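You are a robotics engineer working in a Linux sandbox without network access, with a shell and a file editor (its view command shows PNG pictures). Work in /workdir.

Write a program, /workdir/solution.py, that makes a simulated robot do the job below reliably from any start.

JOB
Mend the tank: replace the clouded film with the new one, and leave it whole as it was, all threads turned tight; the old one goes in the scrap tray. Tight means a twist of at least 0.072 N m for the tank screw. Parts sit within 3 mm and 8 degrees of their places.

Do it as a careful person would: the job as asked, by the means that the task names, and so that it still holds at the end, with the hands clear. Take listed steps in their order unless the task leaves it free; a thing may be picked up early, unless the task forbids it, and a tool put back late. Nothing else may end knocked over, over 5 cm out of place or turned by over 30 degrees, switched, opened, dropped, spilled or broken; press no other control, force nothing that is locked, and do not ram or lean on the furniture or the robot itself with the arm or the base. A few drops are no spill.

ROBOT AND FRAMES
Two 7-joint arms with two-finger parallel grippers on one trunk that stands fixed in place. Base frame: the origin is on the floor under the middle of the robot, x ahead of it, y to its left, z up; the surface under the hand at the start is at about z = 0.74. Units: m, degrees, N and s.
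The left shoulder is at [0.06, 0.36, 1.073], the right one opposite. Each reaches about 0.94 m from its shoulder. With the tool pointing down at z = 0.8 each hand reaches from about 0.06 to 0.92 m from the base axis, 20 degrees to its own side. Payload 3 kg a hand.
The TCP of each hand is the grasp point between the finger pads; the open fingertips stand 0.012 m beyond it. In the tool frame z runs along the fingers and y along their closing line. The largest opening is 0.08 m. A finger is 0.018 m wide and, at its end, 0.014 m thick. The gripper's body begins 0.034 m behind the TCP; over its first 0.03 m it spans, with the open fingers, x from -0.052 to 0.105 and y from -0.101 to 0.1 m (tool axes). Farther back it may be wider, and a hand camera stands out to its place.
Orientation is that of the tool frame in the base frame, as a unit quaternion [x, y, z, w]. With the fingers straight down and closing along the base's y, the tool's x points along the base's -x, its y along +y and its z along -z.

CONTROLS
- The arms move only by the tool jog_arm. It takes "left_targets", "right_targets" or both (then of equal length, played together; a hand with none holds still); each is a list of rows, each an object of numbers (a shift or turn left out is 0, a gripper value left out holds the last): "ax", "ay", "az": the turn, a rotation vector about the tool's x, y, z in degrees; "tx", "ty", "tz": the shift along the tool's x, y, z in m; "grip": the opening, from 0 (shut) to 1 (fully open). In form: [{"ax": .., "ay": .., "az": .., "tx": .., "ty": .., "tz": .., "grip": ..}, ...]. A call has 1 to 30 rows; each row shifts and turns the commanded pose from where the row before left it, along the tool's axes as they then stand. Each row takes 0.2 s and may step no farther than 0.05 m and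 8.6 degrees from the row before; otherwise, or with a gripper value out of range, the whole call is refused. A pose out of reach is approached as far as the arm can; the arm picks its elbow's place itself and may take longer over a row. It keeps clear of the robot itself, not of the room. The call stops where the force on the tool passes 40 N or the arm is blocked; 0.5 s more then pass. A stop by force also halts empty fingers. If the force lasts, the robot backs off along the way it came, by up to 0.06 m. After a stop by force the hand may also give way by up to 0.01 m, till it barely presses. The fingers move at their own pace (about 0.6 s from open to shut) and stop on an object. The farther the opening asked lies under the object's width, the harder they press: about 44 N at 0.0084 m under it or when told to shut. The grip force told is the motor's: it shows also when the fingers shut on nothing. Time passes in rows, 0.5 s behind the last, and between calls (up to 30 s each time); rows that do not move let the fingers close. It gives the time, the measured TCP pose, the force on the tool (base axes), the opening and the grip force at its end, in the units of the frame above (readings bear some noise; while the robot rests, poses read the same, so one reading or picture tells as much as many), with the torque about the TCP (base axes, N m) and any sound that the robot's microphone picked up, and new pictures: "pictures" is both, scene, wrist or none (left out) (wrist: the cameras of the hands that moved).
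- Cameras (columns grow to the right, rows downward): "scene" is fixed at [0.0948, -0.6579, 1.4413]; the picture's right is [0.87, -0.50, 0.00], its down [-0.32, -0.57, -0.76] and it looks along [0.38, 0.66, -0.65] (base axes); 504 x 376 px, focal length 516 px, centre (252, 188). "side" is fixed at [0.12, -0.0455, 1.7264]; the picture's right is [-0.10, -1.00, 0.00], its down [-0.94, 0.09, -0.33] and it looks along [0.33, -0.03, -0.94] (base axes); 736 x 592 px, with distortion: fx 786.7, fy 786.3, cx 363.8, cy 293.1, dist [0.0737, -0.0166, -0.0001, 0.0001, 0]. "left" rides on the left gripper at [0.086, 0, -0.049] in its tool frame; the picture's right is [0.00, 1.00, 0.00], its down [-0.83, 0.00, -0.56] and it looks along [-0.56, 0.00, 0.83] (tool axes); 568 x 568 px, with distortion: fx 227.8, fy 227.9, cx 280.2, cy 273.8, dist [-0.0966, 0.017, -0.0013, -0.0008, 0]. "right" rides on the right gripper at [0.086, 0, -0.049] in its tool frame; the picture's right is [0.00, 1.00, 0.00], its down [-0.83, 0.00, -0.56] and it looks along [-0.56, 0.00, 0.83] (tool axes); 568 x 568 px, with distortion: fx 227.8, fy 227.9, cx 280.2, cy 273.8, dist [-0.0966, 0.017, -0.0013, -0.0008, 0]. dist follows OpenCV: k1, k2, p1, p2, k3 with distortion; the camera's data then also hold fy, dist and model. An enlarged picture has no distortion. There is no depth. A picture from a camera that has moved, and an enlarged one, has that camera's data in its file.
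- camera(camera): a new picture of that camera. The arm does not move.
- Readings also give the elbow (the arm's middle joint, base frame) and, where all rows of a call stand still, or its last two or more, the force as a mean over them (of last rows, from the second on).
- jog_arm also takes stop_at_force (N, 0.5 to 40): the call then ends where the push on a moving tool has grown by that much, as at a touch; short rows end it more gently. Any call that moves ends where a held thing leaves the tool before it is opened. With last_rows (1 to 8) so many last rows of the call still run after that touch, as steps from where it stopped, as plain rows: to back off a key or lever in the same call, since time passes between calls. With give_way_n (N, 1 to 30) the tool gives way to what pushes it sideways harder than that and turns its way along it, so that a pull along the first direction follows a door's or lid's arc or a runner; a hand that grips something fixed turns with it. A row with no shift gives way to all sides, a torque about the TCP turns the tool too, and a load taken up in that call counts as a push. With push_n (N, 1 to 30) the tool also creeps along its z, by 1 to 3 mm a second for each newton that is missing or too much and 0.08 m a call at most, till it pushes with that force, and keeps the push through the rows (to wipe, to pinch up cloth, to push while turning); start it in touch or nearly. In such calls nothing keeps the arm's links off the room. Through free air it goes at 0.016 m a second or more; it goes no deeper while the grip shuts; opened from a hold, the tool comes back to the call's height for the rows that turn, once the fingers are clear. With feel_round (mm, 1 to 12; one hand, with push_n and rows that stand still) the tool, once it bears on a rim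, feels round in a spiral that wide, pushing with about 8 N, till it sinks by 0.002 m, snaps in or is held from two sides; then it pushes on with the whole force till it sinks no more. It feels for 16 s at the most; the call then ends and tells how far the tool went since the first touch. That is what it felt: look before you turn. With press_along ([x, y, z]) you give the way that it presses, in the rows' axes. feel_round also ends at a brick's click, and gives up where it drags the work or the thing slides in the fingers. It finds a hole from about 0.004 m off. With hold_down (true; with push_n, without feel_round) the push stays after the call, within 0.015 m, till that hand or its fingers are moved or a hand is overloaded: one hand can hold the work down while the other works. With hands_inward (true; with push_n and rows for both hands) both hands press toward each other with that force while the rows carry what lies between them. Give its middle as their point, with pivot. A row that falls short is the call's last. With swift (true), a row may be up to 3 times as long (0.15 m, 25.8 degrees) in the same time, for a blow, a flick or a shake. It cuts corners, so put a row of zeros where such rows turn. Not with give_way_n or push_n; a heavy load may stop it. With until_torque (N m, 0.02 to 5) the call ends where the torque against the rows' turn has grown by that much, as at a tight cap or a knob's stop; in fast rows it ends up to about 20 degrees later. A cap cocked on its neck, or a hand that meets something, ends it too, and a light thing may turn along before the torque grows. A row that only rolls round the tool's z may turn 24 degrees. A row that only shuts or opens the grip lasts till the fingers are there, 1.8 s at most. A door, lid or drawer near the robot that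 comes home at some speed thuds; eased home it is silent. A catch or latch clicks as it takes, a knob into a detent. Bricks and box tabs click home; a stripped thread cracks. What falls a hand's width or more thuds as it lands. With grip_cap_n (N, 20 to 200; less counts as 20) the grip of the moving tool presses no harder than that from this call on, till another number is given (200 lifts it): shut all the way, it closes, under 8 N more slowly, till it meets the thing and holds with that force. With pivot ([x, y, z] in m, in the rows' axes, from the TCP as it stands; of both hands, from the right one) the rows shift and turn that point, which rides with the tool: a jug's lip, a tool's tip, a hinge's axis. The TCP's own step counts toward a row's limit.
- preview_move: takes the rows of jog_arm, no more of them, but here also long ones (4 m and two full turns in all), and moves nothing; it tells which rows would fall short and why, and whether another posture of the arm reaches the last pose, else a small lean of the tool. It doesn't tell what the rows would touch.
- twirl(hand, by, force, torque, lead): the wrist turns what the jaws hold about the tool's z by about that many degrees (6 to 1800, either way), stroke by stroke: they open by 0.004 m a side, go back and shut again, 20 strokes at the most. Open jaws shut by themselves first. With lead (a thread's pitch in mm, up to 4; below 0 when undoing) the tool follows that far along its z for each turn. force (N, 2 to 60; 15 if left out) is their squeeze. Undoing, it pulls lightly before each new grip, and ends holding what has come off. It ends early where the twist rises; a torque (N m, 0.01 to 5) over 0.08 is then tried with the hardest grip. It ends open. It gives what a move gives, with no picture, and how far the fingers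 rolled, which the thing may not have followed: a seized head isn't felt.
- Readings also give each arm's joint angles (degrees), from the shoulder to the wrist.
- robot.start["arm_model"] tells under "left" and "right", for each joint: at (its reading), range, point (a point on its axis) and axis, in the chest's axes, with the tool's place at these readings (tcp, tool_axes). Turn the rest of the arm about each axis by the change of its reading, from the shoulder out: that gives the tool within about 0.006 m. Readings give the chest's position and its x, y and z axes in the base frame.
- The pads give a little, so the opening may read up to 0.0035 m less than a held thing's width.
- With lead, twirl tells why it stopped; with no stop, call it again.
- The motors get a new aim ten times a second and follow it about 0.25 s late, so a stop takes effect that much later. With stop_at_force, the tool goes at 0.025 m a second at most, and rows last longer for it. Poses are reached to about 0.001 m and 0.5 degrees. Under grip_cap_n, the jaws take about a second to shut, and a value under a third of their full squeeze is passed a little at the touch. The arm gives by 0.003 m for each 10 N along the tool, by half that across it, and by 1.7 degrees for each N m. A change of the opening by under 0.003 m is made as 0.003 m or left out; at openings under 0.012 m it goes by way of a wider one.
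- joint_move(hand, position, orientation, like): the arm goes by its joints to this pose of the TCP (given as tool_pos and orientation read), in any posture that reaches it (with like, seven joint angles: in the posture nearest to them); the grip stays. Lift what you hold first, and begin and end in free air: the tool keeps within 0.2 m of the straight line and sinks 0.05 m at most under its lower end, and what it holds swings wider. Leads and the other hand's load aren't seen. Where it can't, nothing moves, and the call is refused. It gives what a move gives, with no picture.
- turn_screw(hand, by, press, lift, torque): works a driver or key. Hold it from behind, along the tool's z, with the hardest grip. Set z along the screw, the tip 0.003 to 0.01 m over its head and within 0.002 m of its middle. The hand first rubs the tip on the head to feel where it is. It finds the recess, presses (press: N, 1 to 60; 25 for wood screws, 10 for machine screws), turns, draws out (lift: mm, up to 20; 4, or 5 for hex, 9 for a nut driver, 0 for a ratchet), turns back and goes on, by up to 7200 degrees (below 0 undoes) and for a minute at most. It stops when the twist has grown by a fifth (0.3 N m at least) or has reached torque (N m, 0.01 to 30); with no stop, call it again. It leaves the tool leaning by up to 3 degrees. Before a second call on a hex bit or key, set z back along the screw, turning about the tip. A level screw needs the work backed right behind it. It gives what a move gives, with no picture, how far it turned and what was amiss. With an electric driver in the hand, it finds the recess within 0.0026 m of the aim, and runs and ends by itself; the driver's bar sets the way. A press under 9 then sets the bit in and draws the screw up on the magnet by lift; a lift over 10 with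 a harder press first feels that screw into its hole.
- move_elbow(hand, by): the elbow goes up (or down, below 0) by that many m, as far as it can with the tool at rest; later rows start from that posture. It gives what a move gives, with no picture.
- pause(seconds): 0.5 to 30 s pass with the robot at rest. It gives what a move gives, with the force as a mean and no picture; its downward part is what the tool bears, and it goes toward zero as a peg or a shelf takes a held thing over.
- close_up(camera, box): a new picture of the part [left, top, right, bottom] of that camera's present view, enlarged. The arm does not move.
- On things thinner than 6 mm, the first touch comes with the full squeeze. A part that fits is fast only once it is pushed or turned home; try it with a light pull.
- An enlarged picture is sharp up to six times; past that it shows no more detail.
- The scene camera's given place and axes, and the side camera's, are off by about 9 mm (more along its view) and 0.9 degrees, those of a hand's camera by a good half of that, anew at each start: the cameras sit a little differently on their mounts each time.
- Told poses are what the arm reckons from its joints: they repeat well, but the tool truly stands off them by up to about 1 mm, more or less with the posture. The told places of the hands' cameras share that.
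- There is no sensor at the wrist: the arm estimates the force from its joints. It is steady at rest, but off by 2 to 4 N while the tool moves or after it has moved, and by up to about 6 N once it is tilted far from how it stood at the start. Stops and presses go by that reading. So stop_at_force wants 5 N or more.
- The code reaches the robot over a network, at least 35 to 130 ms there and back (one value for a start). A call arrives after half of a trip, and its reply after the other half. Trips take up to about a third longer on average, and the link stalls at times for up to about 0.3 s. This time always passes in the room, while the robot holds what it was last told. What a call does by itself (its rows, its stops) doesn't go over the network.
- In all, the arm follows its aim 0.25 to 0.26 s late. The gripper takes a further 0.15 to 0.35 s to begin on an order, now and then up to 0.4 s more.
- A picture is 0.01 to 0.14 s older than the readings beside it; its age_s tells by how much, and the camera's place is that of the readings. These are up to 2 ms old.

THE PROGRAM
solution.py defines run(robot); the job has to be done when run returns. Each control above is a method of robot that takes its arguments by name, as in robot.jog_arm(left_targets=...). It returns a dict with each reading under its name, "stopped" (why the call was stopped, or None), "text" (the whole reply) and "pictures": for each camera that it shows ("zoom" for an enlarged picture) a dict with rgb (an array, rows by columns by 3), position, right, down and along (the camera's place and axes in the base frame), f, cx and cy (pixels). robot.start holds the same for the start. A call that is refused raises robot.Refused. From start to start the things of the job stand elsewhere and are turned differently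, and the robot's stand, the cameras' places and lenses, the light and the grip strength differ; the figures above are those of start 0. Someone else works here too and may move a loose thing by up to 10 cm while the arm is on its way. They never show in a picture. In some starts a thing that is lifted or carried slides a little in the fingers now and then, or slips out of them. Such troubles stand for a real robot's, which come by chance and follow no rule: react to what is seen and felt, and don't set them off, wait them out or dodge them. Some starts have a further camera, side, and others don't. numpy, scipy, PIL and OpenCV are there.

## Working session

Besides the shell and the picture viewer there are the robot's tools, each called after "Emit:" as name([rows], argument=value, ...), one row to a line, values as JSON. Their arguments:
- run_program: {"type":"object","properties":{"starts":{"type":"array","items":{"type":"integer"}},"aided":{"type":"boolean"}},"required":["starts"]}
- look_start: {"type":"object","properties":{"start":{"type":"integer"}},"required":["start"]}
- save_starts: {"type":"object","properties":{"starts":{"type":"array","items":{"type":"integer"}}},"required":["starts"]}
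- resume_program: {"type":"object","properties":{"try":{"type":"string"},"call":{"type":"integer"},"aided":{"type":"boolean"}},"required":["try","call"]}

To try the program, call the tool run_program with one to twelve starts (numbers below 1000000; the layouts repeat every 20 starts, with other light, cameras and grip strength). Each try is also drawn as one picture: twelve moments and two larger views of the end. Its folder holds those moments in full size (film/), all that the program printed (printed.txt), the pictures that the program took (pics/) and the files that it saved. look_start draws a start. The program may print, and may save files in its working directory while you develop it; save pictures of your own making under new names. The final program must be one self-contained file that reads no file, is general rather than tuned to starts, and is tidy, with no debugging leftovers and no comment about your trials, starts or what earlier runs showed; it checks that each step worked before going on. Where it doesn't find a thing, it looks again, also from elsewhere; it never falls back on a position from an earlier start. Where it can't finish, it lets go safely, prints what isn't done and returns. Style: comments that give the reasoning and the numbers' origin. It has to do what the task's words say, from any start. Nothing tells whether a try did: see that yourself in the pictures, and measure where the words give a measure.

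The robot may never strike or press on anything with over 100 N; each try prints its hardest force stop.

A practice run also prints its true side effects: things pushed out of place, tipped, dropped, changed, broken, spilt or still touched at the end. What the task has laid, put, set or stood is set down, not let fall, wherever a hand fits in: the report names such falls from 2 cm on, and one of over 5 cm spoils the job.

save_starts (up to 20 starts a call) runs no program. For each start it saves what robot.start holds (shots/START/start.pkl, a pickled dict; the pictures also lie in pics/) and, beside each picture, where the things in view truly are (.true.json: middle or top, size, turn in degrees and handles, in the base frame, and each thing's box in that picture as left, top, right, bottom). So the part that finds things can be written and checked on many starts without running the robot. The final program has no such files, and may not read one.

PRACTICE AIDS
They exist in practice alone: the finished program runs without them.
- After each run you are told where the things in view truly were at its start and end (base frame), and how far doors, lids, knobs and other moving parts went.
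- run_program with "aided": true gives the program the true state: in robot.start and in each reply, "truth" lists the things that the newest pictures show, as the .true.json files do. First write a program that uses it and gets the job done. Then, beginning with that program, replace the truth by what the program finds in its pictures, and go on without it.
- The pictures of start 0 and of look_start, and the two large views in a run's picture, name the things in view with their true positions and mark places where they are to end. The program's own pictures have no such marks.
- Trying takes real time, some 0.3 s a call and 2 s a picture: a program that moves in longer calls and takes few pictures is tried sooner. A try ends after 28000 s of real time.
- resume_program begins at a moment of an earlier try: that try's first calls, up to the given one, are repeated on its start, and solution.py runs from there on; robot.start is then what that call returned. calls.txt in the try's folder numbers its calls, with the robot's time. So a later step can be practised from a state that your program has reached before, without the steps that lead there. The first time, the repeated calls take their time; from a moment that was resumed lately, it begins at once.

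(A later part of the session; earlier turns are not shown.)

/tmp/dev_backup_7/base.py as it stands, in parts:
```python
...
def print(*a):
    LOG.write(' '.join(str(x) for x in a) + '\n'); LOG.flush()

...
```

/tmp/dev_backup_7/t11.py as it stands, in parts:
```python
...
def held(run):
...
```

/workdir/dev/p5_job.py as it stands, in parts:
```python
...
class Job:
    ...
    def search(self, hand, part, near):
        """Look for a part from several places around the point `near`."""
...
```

```bash
cd /workdir && cat dev/p4_hand.py dev/p3b_screw.py
```

```text
# ---------------------------------------------------------------------------
# A hand: moving, gripping and looking
# ---------------------------------------------------------------------------
GOOD_FIT = 0.65                          # true fits find 0.75 to 1 of the edges, false ones under 0.55


class Trouble(Exception):
    """A step could not be finished."""


class Lost(Trouble):
    """A thing is not found even after a full search, so trying again is no use."""


class Hand:
    """Rows add up on the commanded pose, which the robot doesn't tell: `aim` keeps track of it."""

    def __init__(self, robot, side):
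        self.robot, self.side = robot, side
        self.inward = -1 if side == 'left' else 1      # the sign of y toward the other hand
        self.lens = robot.start['pictures'].get(side)  # the last whole picture, for its lens data
        self.mount = np.eye(4)
        self.reply = robot.start
        self.aim = self.pose

    def reading(self, name):
        return np.array(self.reply[f'{self.side}_{name}'], float)

    @property
    def pose(self):
        return pose(self.reading('tool_pos'), Rotation.from_quat(self.reading('orientation')).as_matrix())

    @property
    def opening(self):
        return float(self.reading('opening'))

    def yaw(self, M):
        """The hand's turn about the vertical, counted the way round that the wrist can go.

        The last joint's range is centred on a turn of about 70 degrees toward the other hand."""
        return 70 * self.inward + wrap(heading(pose(R=M[:3, :3] @ DOWN)) - 70 * self.inward)

    def line(self, start, end, step=0.04, turn=8.0, pivot=(0, 0, 0)):
        """Poses from start to end, at most `step` m and `turn` degrees apart.

        The point `pivot` of the tool frame goes straight."""
        yaws = self.yaw(start), self.yaw(end)
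        leans = [rot('z', -y) @ M[:3, :3] for y, M in zip(yaws, (start, end))]
        swing = Rotation.from_matrix(leans[0].T @ leans[1]).as_rotvec()
        origin, shift = carry(start, pivot), carry(end, pivot) - carry(start, pivot)
        degrees = abs(yaws[1] - yaws[0]) + np.degrees(np.linalg.norm(swing))
        length = np.linalg.norm(shift) + np.radians(degrees) * np.linalg.norm(pivot)
        count = int(max(length / step, degrees / turn) + 0.999) or 1
        turns = [rot('z', yaws[0] + s * (yaws[1] - yaws[0])) @ leans[0] @ Rotation.from_rotvec(s * swing).as_matrix()
                 for s in np.arange(1, count + 1) / count]
        return [pose(origin + (i + 1) / count * shift - R @ pivot, R) for i, R in enumerate(turns)]

    def rows(self, steps):
        """Rows for a list of steps: poses to pass through, and openings (m) to wait for."""
        rows, last = [], self.aim
        for step in steps:
            if np.ndim(step):
                change = inv(last) @ step
                numbers = [*change[:3, 3], *Rotation.from_matrix(change[:3, :3]).as_rotvec(degrees=True)]
                rows.append({k: round(float(n), 7) for k, n in zip(('tx', 'ty', 'tz', 'ax', 'ay', 'az'), numbers)
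                             if abs(n) > 1e-7})
                last = step
            else:
                rows.append({'grip': step / 0.08})
        return rows, last

    def run(self, steps, **options):
        """Play the steps.  Returns whether they ran to their end."""
        for first in range(0, len(steps), 30):
            rows, last = self.rows(steps[first:first + 30])
            self.reply = self.robot.jog_arm(**{f'{self.side}_targets': rows}, **options)
            self.aim = last
            dbg_move(self, rows, options)  #DBG
            if self.reply['stopped'] or self.off_aim(12 * MM, 4):
                self.aim = self.pose
                return False
        return True

    def off_aim(self, distance, degrees):
        return (np.linalg.norm(self.pose[:3, 3] - self.aim[:3, 3]) > distance
                or angle_between(self.pose, self.aim) > degrees)

    def go(self, *poses, step=0.04, pivot=(0, 0, 0), **options):
        """Move along straight lines through the poses.  Returns whether the hand got there."""
        ends = [self.aim, *poses]
        return self.run([M for a, b in zip(ends, ends[1:]) for M in self.line(a, b, step, pivot=pivot)],
                        **options)

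    def reckon(self, trust):
        """In free air the hand is where it is told to be, within the joints' friction of about 0.5 mm.

        So the reckoning of the commanded pose moves toward the reading, by the share `trust`."""
        change = inv(self.aim) @ self.pose
        self.aim = self.aim @ nudge(trust * np.r_[change[:3, 3], Rotation.from_matrix(change[:3, :3]).as_rotvec()])

    def fly(self, *poses, **options):
        """A move through free air, which is corrected if it ends off its aim."""
        arrived = self.go(*poses, **options)
        if arrived and self.off_aim(1.5 * MM, 0.7):
            self.reckon(1)
            arrived = self.go(poses[-1], **options)
        self.reckon(0.3)
        return arrived

    def travel(self, end, height):
        """Up to `height`, across, and down to the end pose."""
        way = [raised(M, max(0.0, height - M[2, 3])) for M in (self.aim, end)]
        if not self.fly(*way, end):
            raise Trouble(f'the {self.side} hand could not get to {np.round(end[:3, 3], 2)}')

    def reach(self, G):
        """Go down gently to a grip.  A touch within 2 mm of it is only the fingertips meeting the bottom."""
        return self.go(G, step=2 * MM, stop_at_force=8) or np.linalg.norm(self.pose[:3, 3] - G[:3, 3]) < 2 * MM

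    def grip(self, opening):
        self.run([opening])
        return self.opening

    @staticmethod
    def holds(width, opening):
        """Whether shut fingers have a thing of that width; the pads give by about 0.7 mm."""
        return abs(opening - width + 0.7 * MM) < 2 * MM

    @property
    def loaded(self):
        return self.reading('grasp_force') > 10 and self.opening > 2 * MM

    def let_go(self, gape):
        """Lower what the fingers may still hold until it rests, open them and rise."""
        if self.loaded:
            self.go(raised(self.aim, BOARD_Z + TIP - self.aim[2, 3]), step=3 * MM, stop_at_force=7)
        self.grip(gape)
        self.fly(raised(self.aim, 40 * MM))

    def rest(self, y):
        """Out of the other hand's way, 0.4 m to this hand's side of the work at y."""
        self.travel(upright((0.38, y - 0.4 * self.inward, 1.05)), 0.95)

    def view(self, points=None):
        """A picture from the hand's camera, enlarged to the given points as far as it shows them."""
        self.reply = self.robot.pause(seconds=0.5)     # the picture may be older than the reading
        if points is not None and self.lens:
            whole = View(self.lens, self.mount)
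            whole.told = self.pose @ CAMERA
            size = whole.rgb.shape[0] - 1
            u = np.clip(whole.project(points), 0, size)
            half = max(np.ptp(u, axis=0).max() / 2 + 25, 48)       # sharp up to six times
            if half < 0.4 * size:
                middle = np.clip((u.min(0) + u.max(0)) / 2, half, size - half)
                box = [int(n) for n in (*(middle - half), *(middle + half))]
                reply = self.robot.close_up(camera=self.side, box=box)
                dbg_pic(self, reply)  #DBG
                return View(reply['pictures']['zoom'], self.mount, self.opening)
        reply = self.robot.camera(camera=self.side)
        dbg_pic(self, reply)  #DBG
        self.lens = reply['pictures'][self.side]
        return View(self.lens, self.mount, self.opening)

    def see(self, part, M, off=5 * MM, resting=False):
        """The pose of a part that should be within `off` of M, or None if it isn't seen there."""
        view = self.view(carry(M, part.points))
        found, share = part.fit(view, M, off, resting)
        dbg_fit(view, part, M, found, share)  #DBG
        return found if share > GOOD_FIT else None




# ---------------------------------------------------------------------------
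# Seeing a screw.  Its frame has the origin in the middle of the head, and z toward the tip.
# ---------------------------------------------------------------------------
def screw_outline():
    """Points of a screw's outline: depth along its axis, radius, angle from the side that faces
    the camera, whether on a rim, which end has to face the camera (1 head, -1 tip), and weight."""
    rows = []
    for degrees in range(-172, 180, 15):
        angle, away = np.radians(degrees), abs(degrees)
        rows.append((-2 * MM, 3.62 * MM, angle, 1, away > 90, 1))              # the head's top
        rows.append((-2 * MM, 2.82 * MM, angle, 1, 1, 1))                      # its recess
        rows.append((SCREW_TIP, 1.55 * MM, angle, 1, -(away > 60), 0.7))       # the stub at the tip
        if away < 135:
            rows.append((2.35 * MM, 4.2 * MM, angle, 1, -(away > 90), 0.7))    # the head's foot
        if 35 < away < 90:
            rows.append((15.9 * MM, 2.47 * MM, angle, 1, 0, 1))                # the thread's end
    for angle in (-np.pi / 2, np.pi / 2):
        rows += [(d * MM, 4.2 * MM, angle, 0, 0, 0.7) for d in (-1, 0, 1, 1.7)]
        rows += [(d * MM, 2.47 * MM, angle, 0, 0, 1) for d in np.arange(5, 15.6, 0.75)]
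        rows += [(d * MM, 2.47 * MM, angle, 0, 0, -1) for d in np.arange(18, 21.1, 0.75)]      # no edge goes on here
    return np.array(rows, float)


SCREW_OUTLINE = screw_outline()


def unit(v):
    return v / np.linalg.norm(v, axis=-1, keepdims=True)


def sample(image, pixels):
    return cv2.remap(image, pixels.astype(np.float32), None, cv2.INTER_LINEAR)


def edge_tensor(view, point, blur):
    """A picture's squared colour gradients xx, xy and yy, after a blur that measures `blur` (m) at the point."""
    blur *= view.focal[0] / np.linalg.norm(point - view.eye[:3, 3])
    root = np.sqrt(view.rgb + 4)
    grey = root.mean(-1, keepdims=True)
    image = cv2.GaussianBlur(grey + 2 * (root - grey), (0, 0), blur)
    gy, gx = np.multiply(np.gradient(image, axis=(0, 1)), blur, dtype=np.float32)
    return np.dstack([(gx * gx).sum(-1), (gx * gy).sum(-1), (gy * gy).sum(-1)])


def edge_along(tensor, tx, ty):
    """From -0.2 where no edge runs along the direction, to 0.8 where a strong one does."""
    xx, xy, yy = np.moveaxis(tensor, -1, 0)
    across = np.maximum(xx * ty * ty - 2 * xy * tx * ty + yy * tx * tx, 0)
    edge = np.maximum(np.sqrt(across) - np.sqrt(np.maximum(xx + yy - across, 0)), 0)
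    return edge / (edge + 0.35) - 0.2


def screw_scores(view, tensor, heads, axes, length=np.inf):
    """How well screws at these places and with these axes match the picture's edges.

    Only `length` of a screw is looked for, from the middle of its head on."""
    depth, radius, angle, rim, end, weight = SCREW_OUTLINE[SCREW_OUTLINE[:, 0] < length].T
    sight = unit(view.eye[:3, 3] - heads)
    side = unit(np.cross(axes, sight) + 1e-9)
    frame = np.stack([axes, np.cross(side, axes), side], 1)
    points = heads[:, None] + np.column_stack([depth, radius * np.cos(angle), radius * np.sin(angle)]) @ frame
    along = np.column_stack([1 - rim, -rim * np.sin(angle), rim * np.cos(angle)]) @ frame
    u = view.project(points)
    tangent = np.moveaxis(unit(view.project(points + 0.1 * MM * along) - u + 1e-9), -1, 0)
    edge = edge_along(sample(tensor, u), *tangent)
    head_on = -(axes * sight).sum(1)[:, None]
    shown = (end == 0) | (end * head_on > 0.1)
    # The head hides those points of the shank whose line of sight passes through its foot.
    slant = np.sqrt(1 - np.clip(head_on, 0.05, 1) ** 2) / np.clip(head_on, 0.05, 1)
    passes = np.hypot(radius * np.cos(angle) + (depth - 2.35 * MM) * slant, radius * np.sin(angle))
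    shown &= (depth < 3 * MM) | (passes > 4.4 * MM)
    return (edge * shown) @ weight / 100


def fit_screw(view, heads, axes, slack, length=np.inf):
    """The screw that best matches a close-up, from many guesses: its head, axis and score.

    Every round tries random changes and drops the worse half of the guesses.  The distance
    from the camera shows only in the screw's size; `slack` (m) is how far off it may be."""
    random = np.random.default_rng(0)
    middle, eye = heads.mean(0), view.eye[:3, 3]
    distance, sight = np.linalg.norm(middle - eye), unit(middle - eye)
    rounds = (1, 1), (1, 6), (1, 12), (0.8, 25), (0.6, 50), (0.45, 100), (0.3, 150), (0.2, 150), (0.1, 150)
    for stride, tries in rounds:
        tensor = edge_tensor(view, middle, (0.08 + 0.25 * stride) * MM)
        noise = stride * random.normal(size=(len(heads), tries, 7))
        noise[:, 0] = 0
        heads = (heads[:, None] + 0.35 * MM * noise[..., :3] + 1.5 * MM * noise[..., 6:] * sight).reshape(-1, 3)
        axes = unit(axes[:, None] + np.radians(3) * noise[..., 3:6]).reshape(-1, 3)
        scores = screw_scores(view, tensor, heads, axes, length)
        merit = (scores - 0.004 * ((np.linalg.norm(heads - eye, axis=1) - distance) / slack) ** 2).reshape(-1, tries)
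        best = merit.argmax(1) + tries * np.arange(len(merit))
        best = best[np.argsort(-merit.max(1))[:max(len(merit) // 2, 4)]]
        heads, axes, score = heads[best], axes[best], scores[best[0]]
    return heads[0], axes[0], score


def held_screw(view):
    """The pose in the hand of a screw held by its head, which can swing about the closing line; or None."""
    x, swing = (a.ravel() for a in np.meshgrid(np.arange(-6, 6.1, 0.75) * MM, np.radians(np.arange(-100, 101, 8))))
    heads = carry(view.tool, np.column_stack([x, 0 * x, 0 * x + HEAD_IN_HAND]))
    axes = np.column_stack([np.sin(swing), 0 * x, np.cos(swing)]) @ view.tool[:3, :3].T
    head, axis, score = fit_screw(view, heads, axes, 1.5 * MM)
    x, y, z = axis @ view.tool[:3, :3]
    held = pose(carry(inv(view.tool), head), Rotation.from_euler('xy', (-np.arcsin(y), np.arctan2(x, z))).as_matrix())
    dbg_screw(view, head, axis, score, held)  #DBG
    return held if score > 0.25 else None                  # true fits score 0.35 to 0.65


def square(half, step):
    """Level offsets on a grid."""
    steps = np.arange(-half, half + step / 2, step)
    return np.stack(np.meshgrid(steps, steps, [0.0]), -1).reshape(-1, 3)


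def at_height(view, points, z):
    """The points that look the same from the camera, but lie at height z."""
    eye = view.eye[:3, 3]
    return eye + (points - eye) * ((z - eye[2]) / (points[..., 2] - eye[2]))[..., None]


def standing_screw(view, mouth, depth):
    """The head of a screw that stands in a hole, its tip `depth` under the mouth; or None.

    It may lean, which takes its head up to 3 mm aside."""
    proud = SCREW_TIP - depth
    heads = mouth + (0, 0, proud) + square(3 * MM, 0.6 * MM)
    head, axis, score = fit_screw(view, heads, unit(mouth - (0, 0, depth) - heads), 1.5 * MM, proud - 1 * MM)
    dbg_screw(view, head, axis, score, mouth=mouth)  #DBG
    head = at_height(view, head, mouth[2] + proud)
    # A head scores 0.25 to 0.45.  The bare hole's rim can pass for its recess, but 5 mm or more aside.
    return head if score > 0.16 and np.linalg.norm((head - mouth)[:2]) < 4 * MM else None


def glitter_map(view, point):
    """From 0 to 1: where fine detail fills a patch 2.5 mm wide, as on threaded metal but not at a plain edge."""
    scale = view.focal[0] / np.linalg.norm(point - view.eye[:3, 3]) * MM
    detail = np.hypot(*np.gradient(cv2.GaussianBlur(np.sqrt(view.rgb.mean(-1) + 4), (0, 0), 0.17 * scale))) * scale
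    detail = cv2.medianBlur(np.clip(100 * detail, 0, 255).astype(np.uint8), 2 * int(1.25 * scale) + 1)
    grain = np.median(detail)
    return np.clip((detail - 1.5 * grain) / 60, 0, 1).astype(np.float32)


def glitter_scores(view, glitter, heads, axes):
    """How much more screws at these places would glitter, both in head and in shank, than what is around them."""
    sight = unit(view.eye[:3, 3] - heads)
    side = unit(np.cross(axes, sight) + 1e-9)
    frame = np.stack([axes, side, np.cross(sight, side)], 1)       # the last is the axis as the picture shows it

    def mean(places):
        return sample(glitter, view.project(heads[:, None] + np.array(places) * MM @ frame)).mean(1)
    head = mean([(0, s, a) for s in (-3.2, 3.2) for a in (-1, 0, 1)] + [(0, s, -2) for s in (-1.5, 1.5)])
    shank = mean([(d, s, 0) for d in (5, 8, 11, 14, 16) for s in (-1.2, 1.2)])
    around = mean([(d, s, 0) for d in (0, 5, 10, 15) for s in (-7.5, 7.5)]
                  + [(d, s, a) for d, a in ((0, -7.5), (17, 5.5)) for s in (-3, -1, 1, 3)])
    head = np.where((axes * sight).sum(1) > 0.6, shank, head)      # the underside of a head is dull
    return np.sqrt(head * shank) - around


def free_screw(view, glitter, heads, axes):
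    """The best fit from these guesses of a screw that shows whole: its merit, head and axis; or None."""
    best = np.argsort(-glitter_scores(view, glitter, heads, axes))[:300]
    head, axis, score = fit_screw(view, heads[best], axes[best], 5 * MM)
    shine = glitter_scores(view, glitter, head[None], axis[None])[0]
    dbg_free(view, head, axis, score, shine)  #DBG
    # Screws shine with 0.8 to 1, lettering and pins with 0.6 at the most.
    return (2 * score + shine, head, axis) if shine > 0.65 and score > 0.1 else None


def fallen_screws(view, centre):
    """The heads and axes of what looks like a fallen screw, within 45 mm of a point on the board."""
    glitter = glitter_map(view, centre)
    points = centre + square(45 * MM, CELL).reshape(31, 31, 3)
    blur = 3 * MM * view.focal[0] / np.linalg.norm(centre - view.eye[:3, 3])
    shine = sample(cv2.GaussianBlur(glitter, (0, 0), blur), view.project(points))
    # A screw lies on its head's rim and its tip, which makes it slope by 9 degrees; or it stands on either end.
    ways = np.array([rot('z', turn) @ rot('y', 9)[:, 0] for turn in range(0, 360, 12)] + [(0, 0, -1), (0, 0, 1)])
    heights = np.r_[[4.4 * MM] * 30, SCREW_TIP, 2 * MM]
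    for spot in points[(shine == cv2.dilate(shine, np.ones((7, 7)))) & (shine > 0.4)]:
        fits = []
        for floor in (BOARD_Z, BODY_TOP + FILM_H):
            middles = at_height(view, spot + square(9 * MM, 0.75 * MM)[:, None], floor + heights + 5 * MM * ways[:, 2])
            heads = (middles - 5 * MM * ways).reshape(-1, 3)
            fits.append(free_screw(view, glitter, heads, np.tile(ways, (len(middles), 1))))
        if any(fits):
            yield max(filter(None, fits), key=lambda fit: fit[0])[1:]


def meeting_point(eyes, points):
    """Where lines of sight through these points come nearest together, and how far the worst one misses."""
    across = np.array([np.eye(3) - np.outer(ray, ray) for ray in unit(np.subtract(points, eyes))])
    pulls = np.einsum('nij,nj->ni', across, eyes)
    point = np.linalg.solve(across.sum(0), pulls.sum(0))
    return point, np.linalg.norm(across @ point - pulls, axis=1).max()
```

```bash
cd /workdir && cat dev/p1_geom.py; cat dev/p0_doc.py; cat F; cat dev/feeds.py
```

```text
from itertools import combinations

import cv2
import numpy as np
from scipy.ndimage import gaussian_filter1d
from scipy.optimize import least_squares
from scipy.spatial.transform import Rotation

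MM = 0.001

# ---------------------------------------------------------------------------
# Sizes.  Parts were measured in close-ups; the hand's come from its data sheet.
# A part's frame has its origin in the middle of its top face, x along its long
# side and z up.  Poses are 4 x 4 matrices in the base frame.
# ---------------------------------------------------------------------------
TABLE_Z = 0.74
BOARD_Z = TABLE_Z + 9 * MM
HALF_L, HALF_W = 88 * MM, 56 * MM        # body, film frame and ring share this outline
BODY_H, FILM_H, RING_H = 26 * MM, 3 * MM, 8 * MM
BODY_TOP = BOARD_Z + BODY_H
WINDOW = (70 * MM, 38 * MM)
SCREW_XY = [(50 * MM, 47 * MM), (-50 * MM, -47 * MM), (50 * MM, -47 * MM), (-50 * MM, 47 * MM)]  # crosswise
PIN_XY = [(79 * MM, 0.0), (-79 * MM, 0.0)]
HOLE_R, PIN_H = 3.1 * MM, 14 * MM     # pins and screws are 5 mm thick, which leaves 0.6 mm of play
HEAD_D, HEAD_H, PITCH = 8.5 * MM, 4 * MM, 0.8 * MM
SCREW_TIP = 17.3 * MM                    # from the middle of a screw's head to its tip
THREAD = 3.4 * MM                        # a screw rises this far before it comes free
TAB_X, TAB_HALF_W, TAB_T, TAB_TOP = 104 * MM, 13 * MM, 4 * MM, 12.7 * MM
TRAY_HALF, TRAY_H, TRAY_FLOOR = (117.5 * MM, 75 * MM), 22 * MM, 4 * MM
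STRIP_HALF, STRIP_H, SOCKET_R = (63 * MM, 12 * MM), 10 * MM, 2.85 * MM     # the strip that holds loose screws
SOCKET_XY = [(x * MM, 0.0) for x in (51, 17, -17, -51)]
TIP = 12 * MM                            # the fingertips stand this far beyond the TCP
HEAD_IN_HAND = TIP - 4 * MM              # a carried screw's head lies wholly on the pads
DOWN = np.diag([-1.0, 1.0, -1.0])        # fingers down, closing along the base's y


def pose(p=(0, 0, 0), R=None):
    M = np.eye(4)
    M[:3, 3] = p
    if R is not None:
        M[:3, :3] = R
    return M


def rot(axis, degrees):
    return Rotation.from_euler(axis, degrees, degrees=True).as_matrix()


def nudge(v):
    """The pose of a shift v[:3] (m) and a rotation vector v[3:] (rad)."""
    return pose(v[:3], Rotation.from_rotvec(v[3:]).as_matrix())


def raised(M, dz):
    return pose((0, 0, dz)) @ M


def upright(p, yaw=0.0):
    """The hand's pose with the fingers straight down, turned by `yaw` about the vertical."""
    return pose(p, rot('z', yaw) @ DOWN)


def carry(M, points):
    return np.asarray(points, float) @ M[:3, :3].T + M[:3, 3]


def inv(M):
    return np.linalg.inv(M)


def heading(M):
    """Where the x axis points, in degrees about the vertical."""
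    return np.degrees(np.arctan2(M[1, 0], M[0, 0]))


def tilt(M):
    return np.degrees(np.arccos(np.clip(abs(M[2, 2]), 0, 1)))


def level(M):
    return pose(M[:3, 3], rot('z', heading(M)))


def wrap(degrees, period=360):
    return (degrees + period / 2) % period - period / 2


def angle_between(A, B):
    return np.degrees(Rotation.from_matrix(A[:3, :3].T @ B[:3, :3]).magnitude())


def corners(half_x=HALF_L, half_y=HALF_W, z=0.0):
    return np.array([[half_x, half_y, z], [-half_x, half_y, z], [-half_x, -half_y, z], [half_x, -half_y, z]])


def gap(A, B):
    """How far the corners of a frame-shaped part move between two poses."""
    return np.linalg.norm(carry(A, corners()) - carry(B, corners()), axis=1).max()


HALF_TURN = pose(R=rot('z', 180))        # every part looks and fits the same after it


def facing(M, like):
    """M or M after half a turn, whichever is nearer to `like`."""
    return M if M[:3, 0] @ like[:3, 0] >= 0 else M @ HALF_TURN


# The hand camera in the tool frame, as the data sheet gives it (columns: right, down, along).
CAMERA = pose((0.086, 0, -0.049), np.array([[0, -0.828, -0.5607], [1, 0, 0], [0, -0.5607, 0.828]]))
CAMERA[:3, :3] = Rotation.from_matrix(CAMERA[:3, :3]).as_matrix()


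"""Mend the resin tank: swap the clouded film for the new one, and screw the clamp ring down again.

The tank is a stack of body, film and clamp ring, located by two pins and held by four screws.
Everything is found with the hand cameras, whose mounts are first calibrated on the ring: colour
gives a part's rough place, and a fit of its edges in a close-up gives its pose to about 0.5 mm.

The left hand turns the screws by their heads, parks the ring, fits the new film and puts ring and
screws back; the right hand lays the clouded film in the scrap tray.  Each step is checked by eye
or by touch, and a thing that has slipped or been moved is looked for and taken again.
"""
#!/bin/bash
# F run from to: feeding log
./L $1 $2 $3 700 | sed -E 's/paint.*//; s/J7 [-0-9.]* //; s/M \[[^]]*\] //; s/\((tanksc|clouded),[^)]*\),?//g; s/head \[[^]]*\] axis \[[^]]*\] //; s/\{stop_at[^}]*\}//; s/yaw -80 //; s/\{stops so far[^}]*\}//; s/\{stopped.*/STOP/; s/(err \[[^ ]* [^ ]* [^ ]*) [^]]*\]/\1]/; s/open [0-9./]*//' | grep -v "truth \[\]" | awk '/TAP/{sub(/^\[[0-9 ]*\] /,""); printf " %s", $0; next}{printf "\n%s",$0}' | cut -c1-150
import re,sys,glob,numpy as np
rows=[]
for pat in sys.argv[1:]:
  for f in sorted(glob.glob(f'runs/{pat}/log.txt')):
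    L=open(f).read().splitlines(); step=''; last=None; cur=None
    for l in L:
        if 'STEP' in l: step=l.split('STEP ')[1]
        m=re.search(r'^\[(\d+) .* l \d+ .*err \[([^]]*)\] F \[([^]]*)\]',l)
        if m: last=(int(m.group(1)),np.array(m.group(2).split(),float),np.array(m.group(3).split(),float))
        m=re.search(r'SCREW score.* held \[([^]]*)\]',l)
        if m and cur is None: cur=dict(run=f[5:-8],step=step,call=last[0],err=last[1],held=np.array(m.group(1).split(),float),t1=0,t2=0,F=0)
        m=re.search(r'TAP (\(.*\)) aim ([\d.]+) got ([-\d.]+)',l)
        if m and cur:
            cur['t2' if float(m.group(2))>5 else 't1']+=1; cur['F']=max(cur['F'],np.linalg.norm(last[2][:2]))
        if cur and ('HOLE' in l or 'PRINT' in l): rows.append(cur); cur=None
e=np.array([np.linalg.norm(r['err'][:2]) for r in rows]); print(len(rows),'arrival error pct 50/90/97/max',np.percentile(e,[50,90,97,100]).round(2))
for lo,hi in((0,.5),(.5,1),(1,1.5),(1.5,9)):
    G=[r for r,x in zip(rows,e) if lo<=x<hi]
    if G: print(lo,hi,len(G),'rim taps>1: %d'%sum(r['t1']>1 for r in G),'deep taps>1: %d'%sum(r['t2']>1 for r in G),'>5: %d'%sum(r['t2']>5 for r in G),'side force median %.1f'%np.median([r['F'] for r in G]))
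for r in rows:
    if r['t2']>3 or r['t1']>3 or abs(r['held'][3])>6: print(r['run'],r['call'],r['step'][:10],'err',r['err'][:3],'held',r['held'].round(1),'taps',r['t1'],r['t2'],'F %.0f'%r['F'])
```

```bash
cd /workdir && ls runs | tail -60 | tr '\n' ' '; echo; cat > dev/depths.py <<'EOF'
import re,sys,glob,numpy as np
rows=[]
for pat in sys.argv[1:]:
  for f in sorted(glob.glob(f'runs/{pat}/log.txt')):
    step=''; held=None; taps=[]; out=[]
    for l in open(f):
        if 'STEP' in l: step=l.split('STEP ')[1].strip()
        m=re.search(r'SCREW score.* held \[([^]]*)\]',l)
        if m: new=np.array(m.group(1).split(),float); seen=new
        m=re.search(r'TAP (\(.*\)) aim ([\d.]+) got ([-\d.]+)',l)
        if m:
            aim,got=float(m.group(2)),float(m.group(3))
            if aim==3.0: held=seen
            if aim>8: taps.append((aim,got,held[2],held[0]))
        if ('HOLE' in l or 'PRINT' in l) and taps:
            rows.append((f[5:-8],step[:14],taps)); taps=[]
import collections
by=collections.defaultdict(list)
for run,step,taps in rows:
    by[run].append(taps)
for run,T in by.items():
    print(run)
    for t in T:
        print('    depth %.1f z %.1f x %.1f: '%(t[0][0]-1.5,t[0][2],t[0][3]),'short by (raw)',' '.join('%.1f'%(a-1.5-g) for a,g,z,x in t[:6]),'| with z=8.7',' '.join('%.1f'%(a-1.5-(g+8.7-z)) for a,g,z,x in t[:6]), len(t))
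EOF
python dev/depths.py '046_*'
```

```text
041_start20 041_start30 041_start39 041_start40 041_start41 041_start42 041_start43 041_start44 041_start45 041_start46 041_start47 041_start48 042_start49 042_start50 042_start51 042_start52 042_start53 042_start54 042_start55 042_start56 042_start57 042_start58 042_start59 042_start60 043_start100 043_start101 043_start102 043_start103 043_start104 043_start105 043_start106 043_start107 043_start108 043_start109 043_start110 043_start111 044_start112 044_start113 044_start114 044_start115 044_start116 044_start117 044_start118 044_start119 044_start126 044_start129 044_start140 044_start142 045_start106 045_start115 045_start140 045_start142 046_start102 046_start106 046_start115 046_start116 046_start140 046_start51 046_start55 046_start56 
046_start102
    depth 10.0 z 8.4 x 0.2:  short by (raw) -1.3 | with z=8.7 -1.5 1
    depth 10.0 z 9.0 x 0.3:  short by (raw) -0.4 | with z=8.7 -0.1 1
    depth 10.0 z 8.2 x 0.3:  short by (raw) -1.2 | with z=8.7 -1.6 1
    depth 10.0 z 8.0 x 0.4:  short by (raw) -1.2 | with z=8.7 -2.0 1
    depth 11.9 z 9.7 x -0.6:  short by (raw) -0.7 | with z=8.7 0.4 1
    depth 11.9 z 9.6 x 0.2:  short by (raw) -0.8 | with z=8.7 0.1 1
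    depth 11.9 z 9.9 x 0.4:  short by (raw) -0.4 | with z=8.7 0.7 1
    depth 11.9 z 9.2 x 0.2:  short by (raw) 3.6 3.5 -0.5 | with z=8.7 4.1 4.0 -0.0 3
046_start106
    depth 10.0 z 9.1 x -1.3:  short by (raw) -0.9 | with z=8.7 -0.5 1
    depth 10.0 z 8.6 x 0.9:  short by (raw) -0.2 | with z=8.7 -0.4 1
    depth 10.0 z 8.9 x 0.8:  short by (raw) -0.3 | with z=8.7 -0.1 1
    depth 10.0 z 8.2 x 0.1:  short by (raw) -0.5 | with z=8.7 -1.0 1
    depth 11.9 z 8.4 x 0.3:  short by (raw) -0.7 | with z=8.7 -0.9 1
    depth 11.9 z 7.8 x 1.3:  short by (raw) 0.1 | with z=8.7 -0.8 1
    depth 11.9 z 8.5 x 0.6:  short by (raw) -0.4 | with z=8.7 -0.6 1
    depth 11.9 z 9.5 x 0.2:  short by (raw) -1.2 | with z=8.7 -0.3 1
046_start115
    depth 10.0 z 7.8 x 0.8:  short by (raw) 0.5 | with z=8.7 -0.4 1
    depth 10.0 z 6.8 x 1.9:  short by (raw) 1.3 1.3 1.4 1.4 1.2 1.2 | with z=8.7 -0.6 -0.6 -0.5 -0.5 -0.7 -0.7 8
    depth 10.0 z 7.4 x 0.4:  short by (raw) 0.7 | with z=8.7 -0.5 1
    depth 10.0 z 8.0 x 0.7:  short by (raw) 0.4 | with z=8.7 -0.2 1
    depth 11.9 z 7.5 x 1.1:  short by (raw) 0.9 | with z=8.7 -0.4 1
    depth 11.9 z 7.4 x 0.7:  short by (raw) 3.2 3.2 3.1 3.1 3.1 3.1 | with z=8.7 1.8 1.8 1.7 1.7 1.7 1.8 15
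    depth 11.9 z 6.6 x 0.8:  short by (raw) 0.8 | with z=8.7 -1.2 1
    depth 11.9 z 6.6 x 1.0:  short by (raw) 2.1 2.1 2.6 2.6 2.2 2.2 | with z=8.7 0.0 0.0 0.5 0.5 0.1 0.1 15
046_start116
    depth 10.0 z 9.2 x -0.3:  short by (raw) -1.0 | with z=8.7 -0.5 1
    depth 10.0 z 8.6 x 0.6:  short by (raw) -0.5 | with z=8.7 -0.6 1
    depth 10.0 z 8.7 x -0.1:  short by (raw) -0.4 | with z=8.7 -0.4 1
    depth 10.0 z 8.1 x 0.6:  short by (raw) -0.3 | with z=8.7 -0.9 1
    depth 11.9 z 9.5 x 0.7:  short by (raw) -0.8 | with z=8.7 0.1 1
    depth 11.9 z 8.0 x 0.5:  short by (raw) -0.2 | with z=8.7 -0.9 1
    depth 11.9 z 8.3 x 1.1:  short by (raw) -0.7 | with z=8.7 -1.1 1
    depth 11.9 z 8.8 x 0.5:  short by (raw) -0.0 | with z=8.7 0.1 1
046_start140
    depth 10.0 z 9.3 x -0.7:  short by (raw) -1.1 | with z=8.7 -0.6 1
    depth 10.0 z 8.1 x 0.6:  short by (raw) -0.3 | with z=8.7 -0.9 1
    depth 10.0 z 7.7 x 0.8:  short by (raw) -0.5 | with z=8.7 -1.4 1
    depth 10.0 z 8.0 x 0.3:  short by (raw) -0.8 | with z=8.7 -1.5 1
    depth 11.9 z 8.3 x -0.3:  short by (raw) -0.2 | with z=8.7 -0.6 1
    depth 11.9 z 9.0 x -0.3:  short by (raw) -0.7 | with z=8.7 -0.4 1
    depth 11.9 z 8.6 x -0.0:  short by (raw) -0.8 | with z=8.7 -0.9 1
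    depth 11.9 z 8.7 x -0.1:  short by (raw) -0.2 | with z=8.7 -0.3 1
046_start51
    depth 10.0 z 9.1 x -0.6:  short by (raw) -0.2 | with z=8.7 0.2 1
    depth 10.0 z 9.1 x -0.4:  short by (raw) -0.1 | with z=8.7 0.3 1
    depth 10.0 z 8.4 x -0.1:  short by (raw) -0.2 | with z=8.7 -0.5 1
    depth 10.0 z 8.1 x 0.1:  short by (raw) -0.5 | with z=8.7 -1.1 1
    depth 11.9 z 8.4 x 0.1:  short by (raw) -0.8 | with z=8.7 -1.1 1
    depth 11.9 z 8.8 x -1.1:  short by (raw) -0.6 | with z=8.7 -0.5 1
    depth 11.9 z 8.2 x -0.8:  short by (raw) -0.3 | with z=8.7 -0.8 1
    depth 11.9 z 8.3 x -0.1:  short by (raw) -0.3 | with z=8.7 -0.6 1
046_start55
    depth 10.0 z 8.0 x 0.4:  short by (raw) -0.1 | with z=8.7 -0.8 1
    depth 10.0 z 9.0 x -0.4:  short by (raw) -0.4 | with z=8.7 -0.2 1
    depth 10.0 z 8.6 x -0.5:  short by (raw) -0.7 | with z=8.7 -0.7 1
    depth 10.0 z 8.3 x 0.9:  short by (raw) -0.5 | with z=8.7 -0.9 1
    depth 11.9 z 9.0 x -0.2:  short by (raw) -0.7 | with z=8.7 -0.4 1
    depth 11.9 z 8.8 x -0.3:  short by (raw) -0.4 | with z=8.7 -0.3 1
    depth 11.9 z 8.0 x 0.1:  short by (raw) -0.4 | with z=8.7 -1.1 1
    depth 11.9 z 7.9 x 0.0:  short by (raw) -0.1 | with z=8.7 -0.9 1
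046_start56
    depth 10.0 z 8.4 x -0.7:  short by (raw) -0.4 | with z=8.7 -0.7 1
    depth 10.0 z 8.5 x 0.3:  short by (raw) -0.2 | with z=8.7 -0.4 1
    depth 10.0 z 8.3 x 0.3:  short by (raw) 0.1 | with z=8.7 -0.3 1
    depth 10.0 z 8.7 x 1.0:  short by (raw) -0.5 | with z=8.7 -0.4 1
    depth 11.9 z 8.0 x -0.2:  short by (raw) -0.5 | with z=8.7 -1.2 1
    depth 11.9 z 7.8 x -0.3:  short by (raw) 0.2 | with z=8.7 -0.8 1
    depth 11.9 z 9.2 x -0.0:  short by (raw) -0.4 | with z=8.7 0.1 1
    depth 11.9 z 8.9 x -0.5:  short by (raw) -0.0 | with z=8.7 0.1 1
```

```bash
cd /workdir && grep -n "PRINT\|STEP" runs/046_start115/log.txt | cut -c1-160 | head -50; cat L
```

```text
1:[0 0] STEP find the tank
35:[42 68] STEP undo the screws
113:[116 364] STEP take the clamp ring off
152:[157 410] STEP put the clouded film in the tray
184:[191 458] STEP fit the new film
219:[224 502] STEP take the screws out of the ring
361:[361 661] STEP put the clamp ring back
389:[385 695] STEP put the screws back
471:[454 800] PRINT a screw does not go down; trying again
728:[618 1085] PRINT the left hand could not get to [ 0.55 -0.15  0.87]; trying again
732:[621 1089] PRINT the left hand could not get to [ 0.57 -0.08  0.83]; trying again
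736:[624 1092] PRINT the left hand could not get to [ 0.57 -0.08  0.83]; trying again
740:[627 1095] PRINT the left hand could not get to [ 0.57 -0.08  0.83]; trying again
744:[630 1098] PRINT the left hand could not get to [ 0.57 -0.08  0.83]; trying again
829:[701 1202] PRINT a screw does not go down; trying again
1031:[826 1402] PRINT the left hand could not get to [ 0.55 -0.15  0.87]; trying again
1317:[1017 1725] PRINT a screw lies badly in the fingers; trying again
1355:[1058 1801] PRINT a screw is no longer held by its head; trying again
1394:[1100 1876] PRINT a screw is no longer held by its head; trying again
1430:[1140 1948] PRINT a screw lies badly in the fingers; trying again
1433:[1142 1950] PRINT Stopped: a screw lies badly in the fingers. Not done: put the screws back, drive the screws in, tighten the screws.
#!/bin/bash
# L run from to [width]: log lines of calls from..to
awk -v a=$2 -v b=$3 '{n=substr($1,2)+0; if(n>=a && n<=b) print}' runs/$1/log.txt | sed -E "s/ +/ /g; s/\[ /[/g; s/ \]/]/g; s/'//g" | cut -c1-${4:-260}
```

```bash
cd /workdir && ./F 046_start115 385 455 | cut -c1-190; ./L 046_start115 612 622 330
```

```text
[385 695] fit clamp_ring share 0.99 pose [529.09 -26.98 785.04] head 90.29 tilt 0.08 moved [-0.14 0.36 -0.33 -0.05 0.06 0.13] 
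[385 695] SITS [-0.14 0.36 -0.33 -0.05 0.06 0.13]
[385 695] STEP put the screws back
[386 696] l 4 at [481.7 22.4 826.7] err [-0.11 -0.43 -0.24] F [-0.3 -1.7 -1.4]  
[388 697] fit clamp_ring share 0.99 pose [529.02 -26.9 785.39] head 90.32 tilt 0.10 moved [0.08 0.07 0.36 0.01 0.03 0.04] 
[390 699] HOLE score 0.14 off [-0.38 3.03 1.62] axis [-0.01 -0.07 -1.]
[391 702] l 9 at [344.9 239.9 801.2] err [-0.08 -0.15 0.72] F [0.9 -1.3 -0.5]  
[393 703] fit screw_strip share 0.87 pose [344.83 189.15 758.55] head 89.91 tilt 0.08 moved [0.08 0.07 0.09 -0.02 0.1 -0.04] 
[395 704] HOLE score 0.32 off [-0.49 0.07 7.83] axis [0.06 0.02 -1.]
[396 706] l 1 at [344.8 240. 801.1] err [-0.16 -0.01 0.4] F [1. -0.8 -0.8]  
[397 706] l 1 at [344.7 239.9 786.2] err [0.19 0.18 0.42] F [0.2 -0.3 -2.5]  
[398 708] l 7  at [344.4 239.8 774.3] err [-0.11 0.08 0.52] F [0.4 0.4 -2.]  
[399 709] l 1 at [344.5 239.8 774.3] err [-0.01 0.08 0.52] F [0.4 0.5 -1.7]  
[400 711] l 4 at [344.4 239.7 790.1] err [-0.11 -0.02 1.32] F [0. 0.1 -2.]  
[401 714] l 14 at [482. 22.3 814.9] err [0.26 -0.53 -0.68] F [0.4 0.2 -0.5]  
[403 715] SCREW score 0.59 held [1.11 0.17 7.47 -0.1 -0.69 -0.]
[404 717] l 5 at [481.9 21.9 806.6] err [0.11 0.28 -0.43] F [0.9 -1.3 -0.1]   TAP (0, 0, 0) aim 3.0 got 3.44
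[406 718] SCREW score 0.55 held [-0.43 0.13 8.53 0.25 -4.43 0.01]
[407 720] l 3 at [482.2 22.1 804.2] err [0.41 0.48 0.17] F [0.7 -1.4 -0.4]   TAP (0, 0, 0) aim 6.0 got 5.84
[408 722] l 5 at [481.8 22.3 799.] err [0.01 0.68 2.37] F [-2.2 1.3 5.6]   TAP (0, 0, 0) aim 13.4 got 11.03
[409 724] l 1 at [481.7 22.3 798.9] err [-0.09 0.68 2.27] F [-0.1 -0.1 -1.3]  
[410 724] l 1 at [482.1 22.7 826.7] err [0.36 -0.13 -0.58] F [-1. -0.9 -1.6]  
[412 726] truth [(film,[0.529,-0.027,0.783],-90.0,0),(bluecl,[0.528,-0.027,0.782],-90.0,0),(resint,[0.529,-0.027,0.769],-90.0,0)]
[412 726] HOLE score 0.35 off [-0.16 1.06 5.81] axis [0.02 0. -1.]
[413 728] l 6 at [575.9 -76.5 827.1] err [-0.38 0.06 -0.41] F [-0.7 -0.5 -0.6]  
[415 729] fit clamp_ring share 0.99 pose [527.83 -26.75 785.04] head 89.77 tilt 0.06 moved [0.16 1.19 -0.35 0.06 -0.15 -0.55] 
[417 730] HOLE score -0.03 off [4.7 1.69 4.32] axis [-0.03 -0.2 -0.98]
[418 734] l 12 at [344.7 205.9 800.2] err [-0.18 -0.31 -0.33] F [1.4 -0.9 -1.8]  
[420 735] fit screw_strip share 0.94 pose [344.09 188.23 758.59] head 89.92 tilt 0.14 moved [-0.92 0.74 0.04 -0. 0.06 0.01] 
[422 736] HOLE score 0.34 off [-2.05 -1.04 8.02] axis [0.15 0.15 -0.98]
[423 737] l 1 at [344.9 205.8 800.1] err [0.08 -0.32 -0.33] F [1.3 -0.6 -1.6]  
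[424 738] l 1 at [341.8 203.1 785.9] err [-0.36 -0.4 0.05] F [1.5 -0.5 -1.]  
[425 740] l 7  at [342.2 204.1 773.8] err [0.04 0.6 -0.05] F [-0.2 -0.6 -0.7]  
[426 741] l 1 at [342.1 204. 773.9] err [-0.06 0.5 0.05] F [-0.5 -0.7 -1.]  
[427 742] l 4 at [342.1 203.6 789.2] err [-0.06 0.1 0.35] F [0.5 0.2 -1.1]  
[428 747] l 18 at [575. -76. 816.1] err [0.36 0.93 0.83] F [-0.5 -0.8 0.1]  
[430 748] SCREW score 0.58 held [0.68 0.05 7.38 -12.13 7.14 0.76]
[431 750] l 5 at [576.3 -76.3 807.1] yaw -79 err [0.22 0.13 0.58] F [0.6 -0.5 -0.3]   TAP (0, 0, 0) aim 3.0 got 2.42
[433 751] SCREW score 0.52 held [-0.36 0.1 8.06 -11.28 4.76 0.47]
[434 753] l 3 at [576.4 -76.2 803.4] yaw -79 err [0.32 0.23 -0.12] F [-0.3 -1. 0.2]   TAP (0, 0, 0) aim 6.0 got 6.12
[435 754] l 5 at [577.7 -76.7 800.8] yaw -78 err [1.62 -0.27 4.68] F [-1.3 2.4 6.5]   TAP (0, 0, 0) aim 13.4 got 8.73
[436 757] l 8 at [577.7 -77.1 800.8] yaw -78 err [1.49 0.02 4.68] F [1.1 1.6 8.2]   TAP (-1, 0, 0) aim 13.4 got 8.73
[437 759] l 9 at [577.3 -76. 800.7] yaw -79 err [1.34 -0.26 4.58] F [-0.4 0.8 7.5]   TAP (1, 0, 0) aim 13.4 got 8.83
[438 761] l 8 at [576.8 -77.4 800.7] yaw -79 err [1.41 -0.85 4.58] F [0.9 0.6 7.9]   TAP (0, -1, 0) aim 13.4 got 8.83
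[439 764] l 9 at [577.6 -77.1 800.7] yaw -79 err [0.83 -0.79 4.58] F [-0.2 0.5 5.5]   TAP (0, 1, 0) aim 13.4 got 8.83
[440 766] l 9 at [577.3 -77.9 800.7] yaw -79 err [1.78 -0.66 4.58] F [0.9 2.2 3.4]   TAP (-1, -1, 0) aim 13.4 got 8.82
[441 768] l 9 at [577.4 -78.1 800.7] yaw -79 err [0.5 -1.11 4.58] F [-2. 2.2 3.6]   TAP (-1, 1, 0) aim 13.4 got 8.83
[442 771] l 9 at [576.8 -77.5 800.9] yaw -79 err [1.53 -1.64 4.78] F [2. -1. 3.5]   TAP (1, -1, 0) aim 13.4 got 8.62
[443 773] l 9 at [577.2 -77.4 800.7] yaw -79 err [0.55 -1.78 4.58] F [-1.7 1.2 3.4]   TAP (1, 1, 0) aim 13.4 got 8.83
[444 776] l 9 at [578. -79.4 802.8] yaw -79 err [1.67 -1.59 6.68] F [-1.5 -0.5 4.4]  STOP TAP (-2, 0, 0) aim 13.4 got 6.72
[445 778] l 7 at [576.3 -75.4 800.6] yaw -79 err [0.46 -0.35 4.48] F [-1. 0.8 10.2]   TAP (2, 0, 0) aim 13.4 got 8.93
[446 780] l 9 at [576.3 -75.9 800.6] yaw -78 err [0.66 2.03 4.48] F [-2.8 6.3 12.5]   TAP (-2, -1, 0) aim 13.4 got 8.93
[447 783] l 9 at [576.5 -76.2 800.5] yaw -79 err [-0.52 1.48 4.38] F [-3.4 5. 11.6]   TAP (-2, 1, 0) aim 13.4 got 9.03
[448 785] l 9 at [575.8 -75.3 800.6] yaw -78 err [0.65 -0.13 4.48] F [0.5 0.3 9.1]   TAP (2, -1, 0) aim 13.4 got 8.93
[449 788] l 9 at [576.1 -75.4 800.6] yaw -78 err [-0.43 -0.47 4.48] F [-1.1 1.2 10.6]   TAP (2, 1, 0) aim 13.4 got 8.93
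[450 790] l 8  at [575.8 -75. 826.8] yaw -78 err [-0.73 -0.07 -1.2] F [-0.4 0.6 -1.5]  
[451 794] l 16 at [383.9 -12. 825.6] yaw 30 err [-0.51 0.24 -2.4] F [0.7 -0.3 -1.6]  
[452 798] l 23  at [383.9 -12.1 775.4] yaw 30 err [-0.51 0.14 14.4] F [-0.4 -0.7 -1.5]  STOP
[453 800] l 1 at [383.9 -12.2 775.4] yaw 30 err [0. -0.1 0.] F [-0.7 -0.9 -1.6]  
[454 800] l 1 at [384.1 -12.8 815.3] yaw 30 err [0.2 -0.7 -0.1] F [0.9 -0.6 -2.2]  
[454 800] PRINT a screw does not go down; trying again
[455 801] l 1 at [384.1 -12.7 815.3] yaw 30 err [0.14 -0.39 -0.07] F [0.8 -0.5 -2.1]  
[612 1072] l 28 at [329.5 242.5 870.2] yaw -170 err [0.05 -0.47 0.2 0.01 -0.11 -0.02] F [0.5 -1.4 -1.2] M [0.15 0.01 -0.01] open 79.8/0 J7 -108.7 {stops so far: 3, the hardest at 40 N}
[614 1073] FREE score 0.23 shine 0.49 head [307.88 258.29 747.15] axis [0.16 0.01 0.99]
[614 1073] FREE score 0.07 shine 0.25 head [307.41 305.49 753.24] axis [-0.96 -0.02 -0.28]
[614 1073] FREE score 0.17 shine 0.41 head [286.53 294.82 779.74] axis [-0.01 -0.96 -0.29]
[614 1073] FREE score 0.07 shine 0.39 head [359.3 303.94 750.79] axis [0.16 -0.1 0.98]
[614 1073] FREE score 0.03 shine 0.35 head [345.28 299.62 782.37] axis [-0.99 -0.11 -0.03]
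[615 1080] l 24 at [549.8 198.9 869.9] yaw 0 err [0.35 0.9 -0.1 0.11 0.34 0.23] F [0.2 -1.5 -2.] M [0.23 0.12 0.05] open 79.8/0 J7 40.5 {stops so far: 3, the hardest at 40 N}
[617 1081] FREE score 0.02 shine 0.30 head [639.74 193.8 754.07] axis [-0. 1. -0.07]
[617 1081] FREE score 0.01 shine 0.45 head [614.68 208.12 785.14] axis [-0.95 -0.26 0.15]
[618 1085] l 11 at [550.7 -80. 869.4] yaw 0 err [1.25 66.83 -0.6 0.11 0.23 0.11] F [1.1 -0.5 -1.1] M [-0.09 0.15 -0.06] open 79.8/0 J7 79.8 {stops so far: 3, the hardest at 40 N}
[618 1085] PRINT the left hand could not get to [0.55 -0.15 0.87]; trying again
[619 1086] l 1 at [550.8 -79.9 869.4] yaw 0 err [0.1 0.1 0. 0. -0.11 -0.] F [0.8 -0.6 -1.1] M [-0.08 0.12 -0.07] open 15.3/0 J7 79.8 {stops so far: 3, the hardest at 40 N}
[620 1087] l 1 at [550.9 -80.1 909.8] yaw 0 err [0.2 -0.1 0.4 0. -0.11 -0.] F [1.6 -0.3 -0.4] M [-0.09 0.16 -0.08] open 15.3/0 J7 79.4 {stops so far: 3, the hardest at 40 N}
[621 1089] l 13 at [559.8 -77. 879.9] yaw -28 err [-13.4 -0.93 53. 0. 0. 51.62] F [-0.9 -1.1 -2.1] M [0.22 -0.04 -0.12] open 15.3/0 J7 50.1 {stops so far: 3, the hardest at 40 N}
[621 1089] PRINT the left hand could not get to [0.57 -0.08 0.83]; trying again
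[622 1090] l 1 at [559.8 -77. 880.] yaw -28 err [0. 0. 0.1 0. 0. 0.03] F [-0.9 -1.2 -2.1] M [0.23 -0.04 -0.12] open 15.3/0 J7 50.2 {stops so far: 3, the hardest at 40 N}
```

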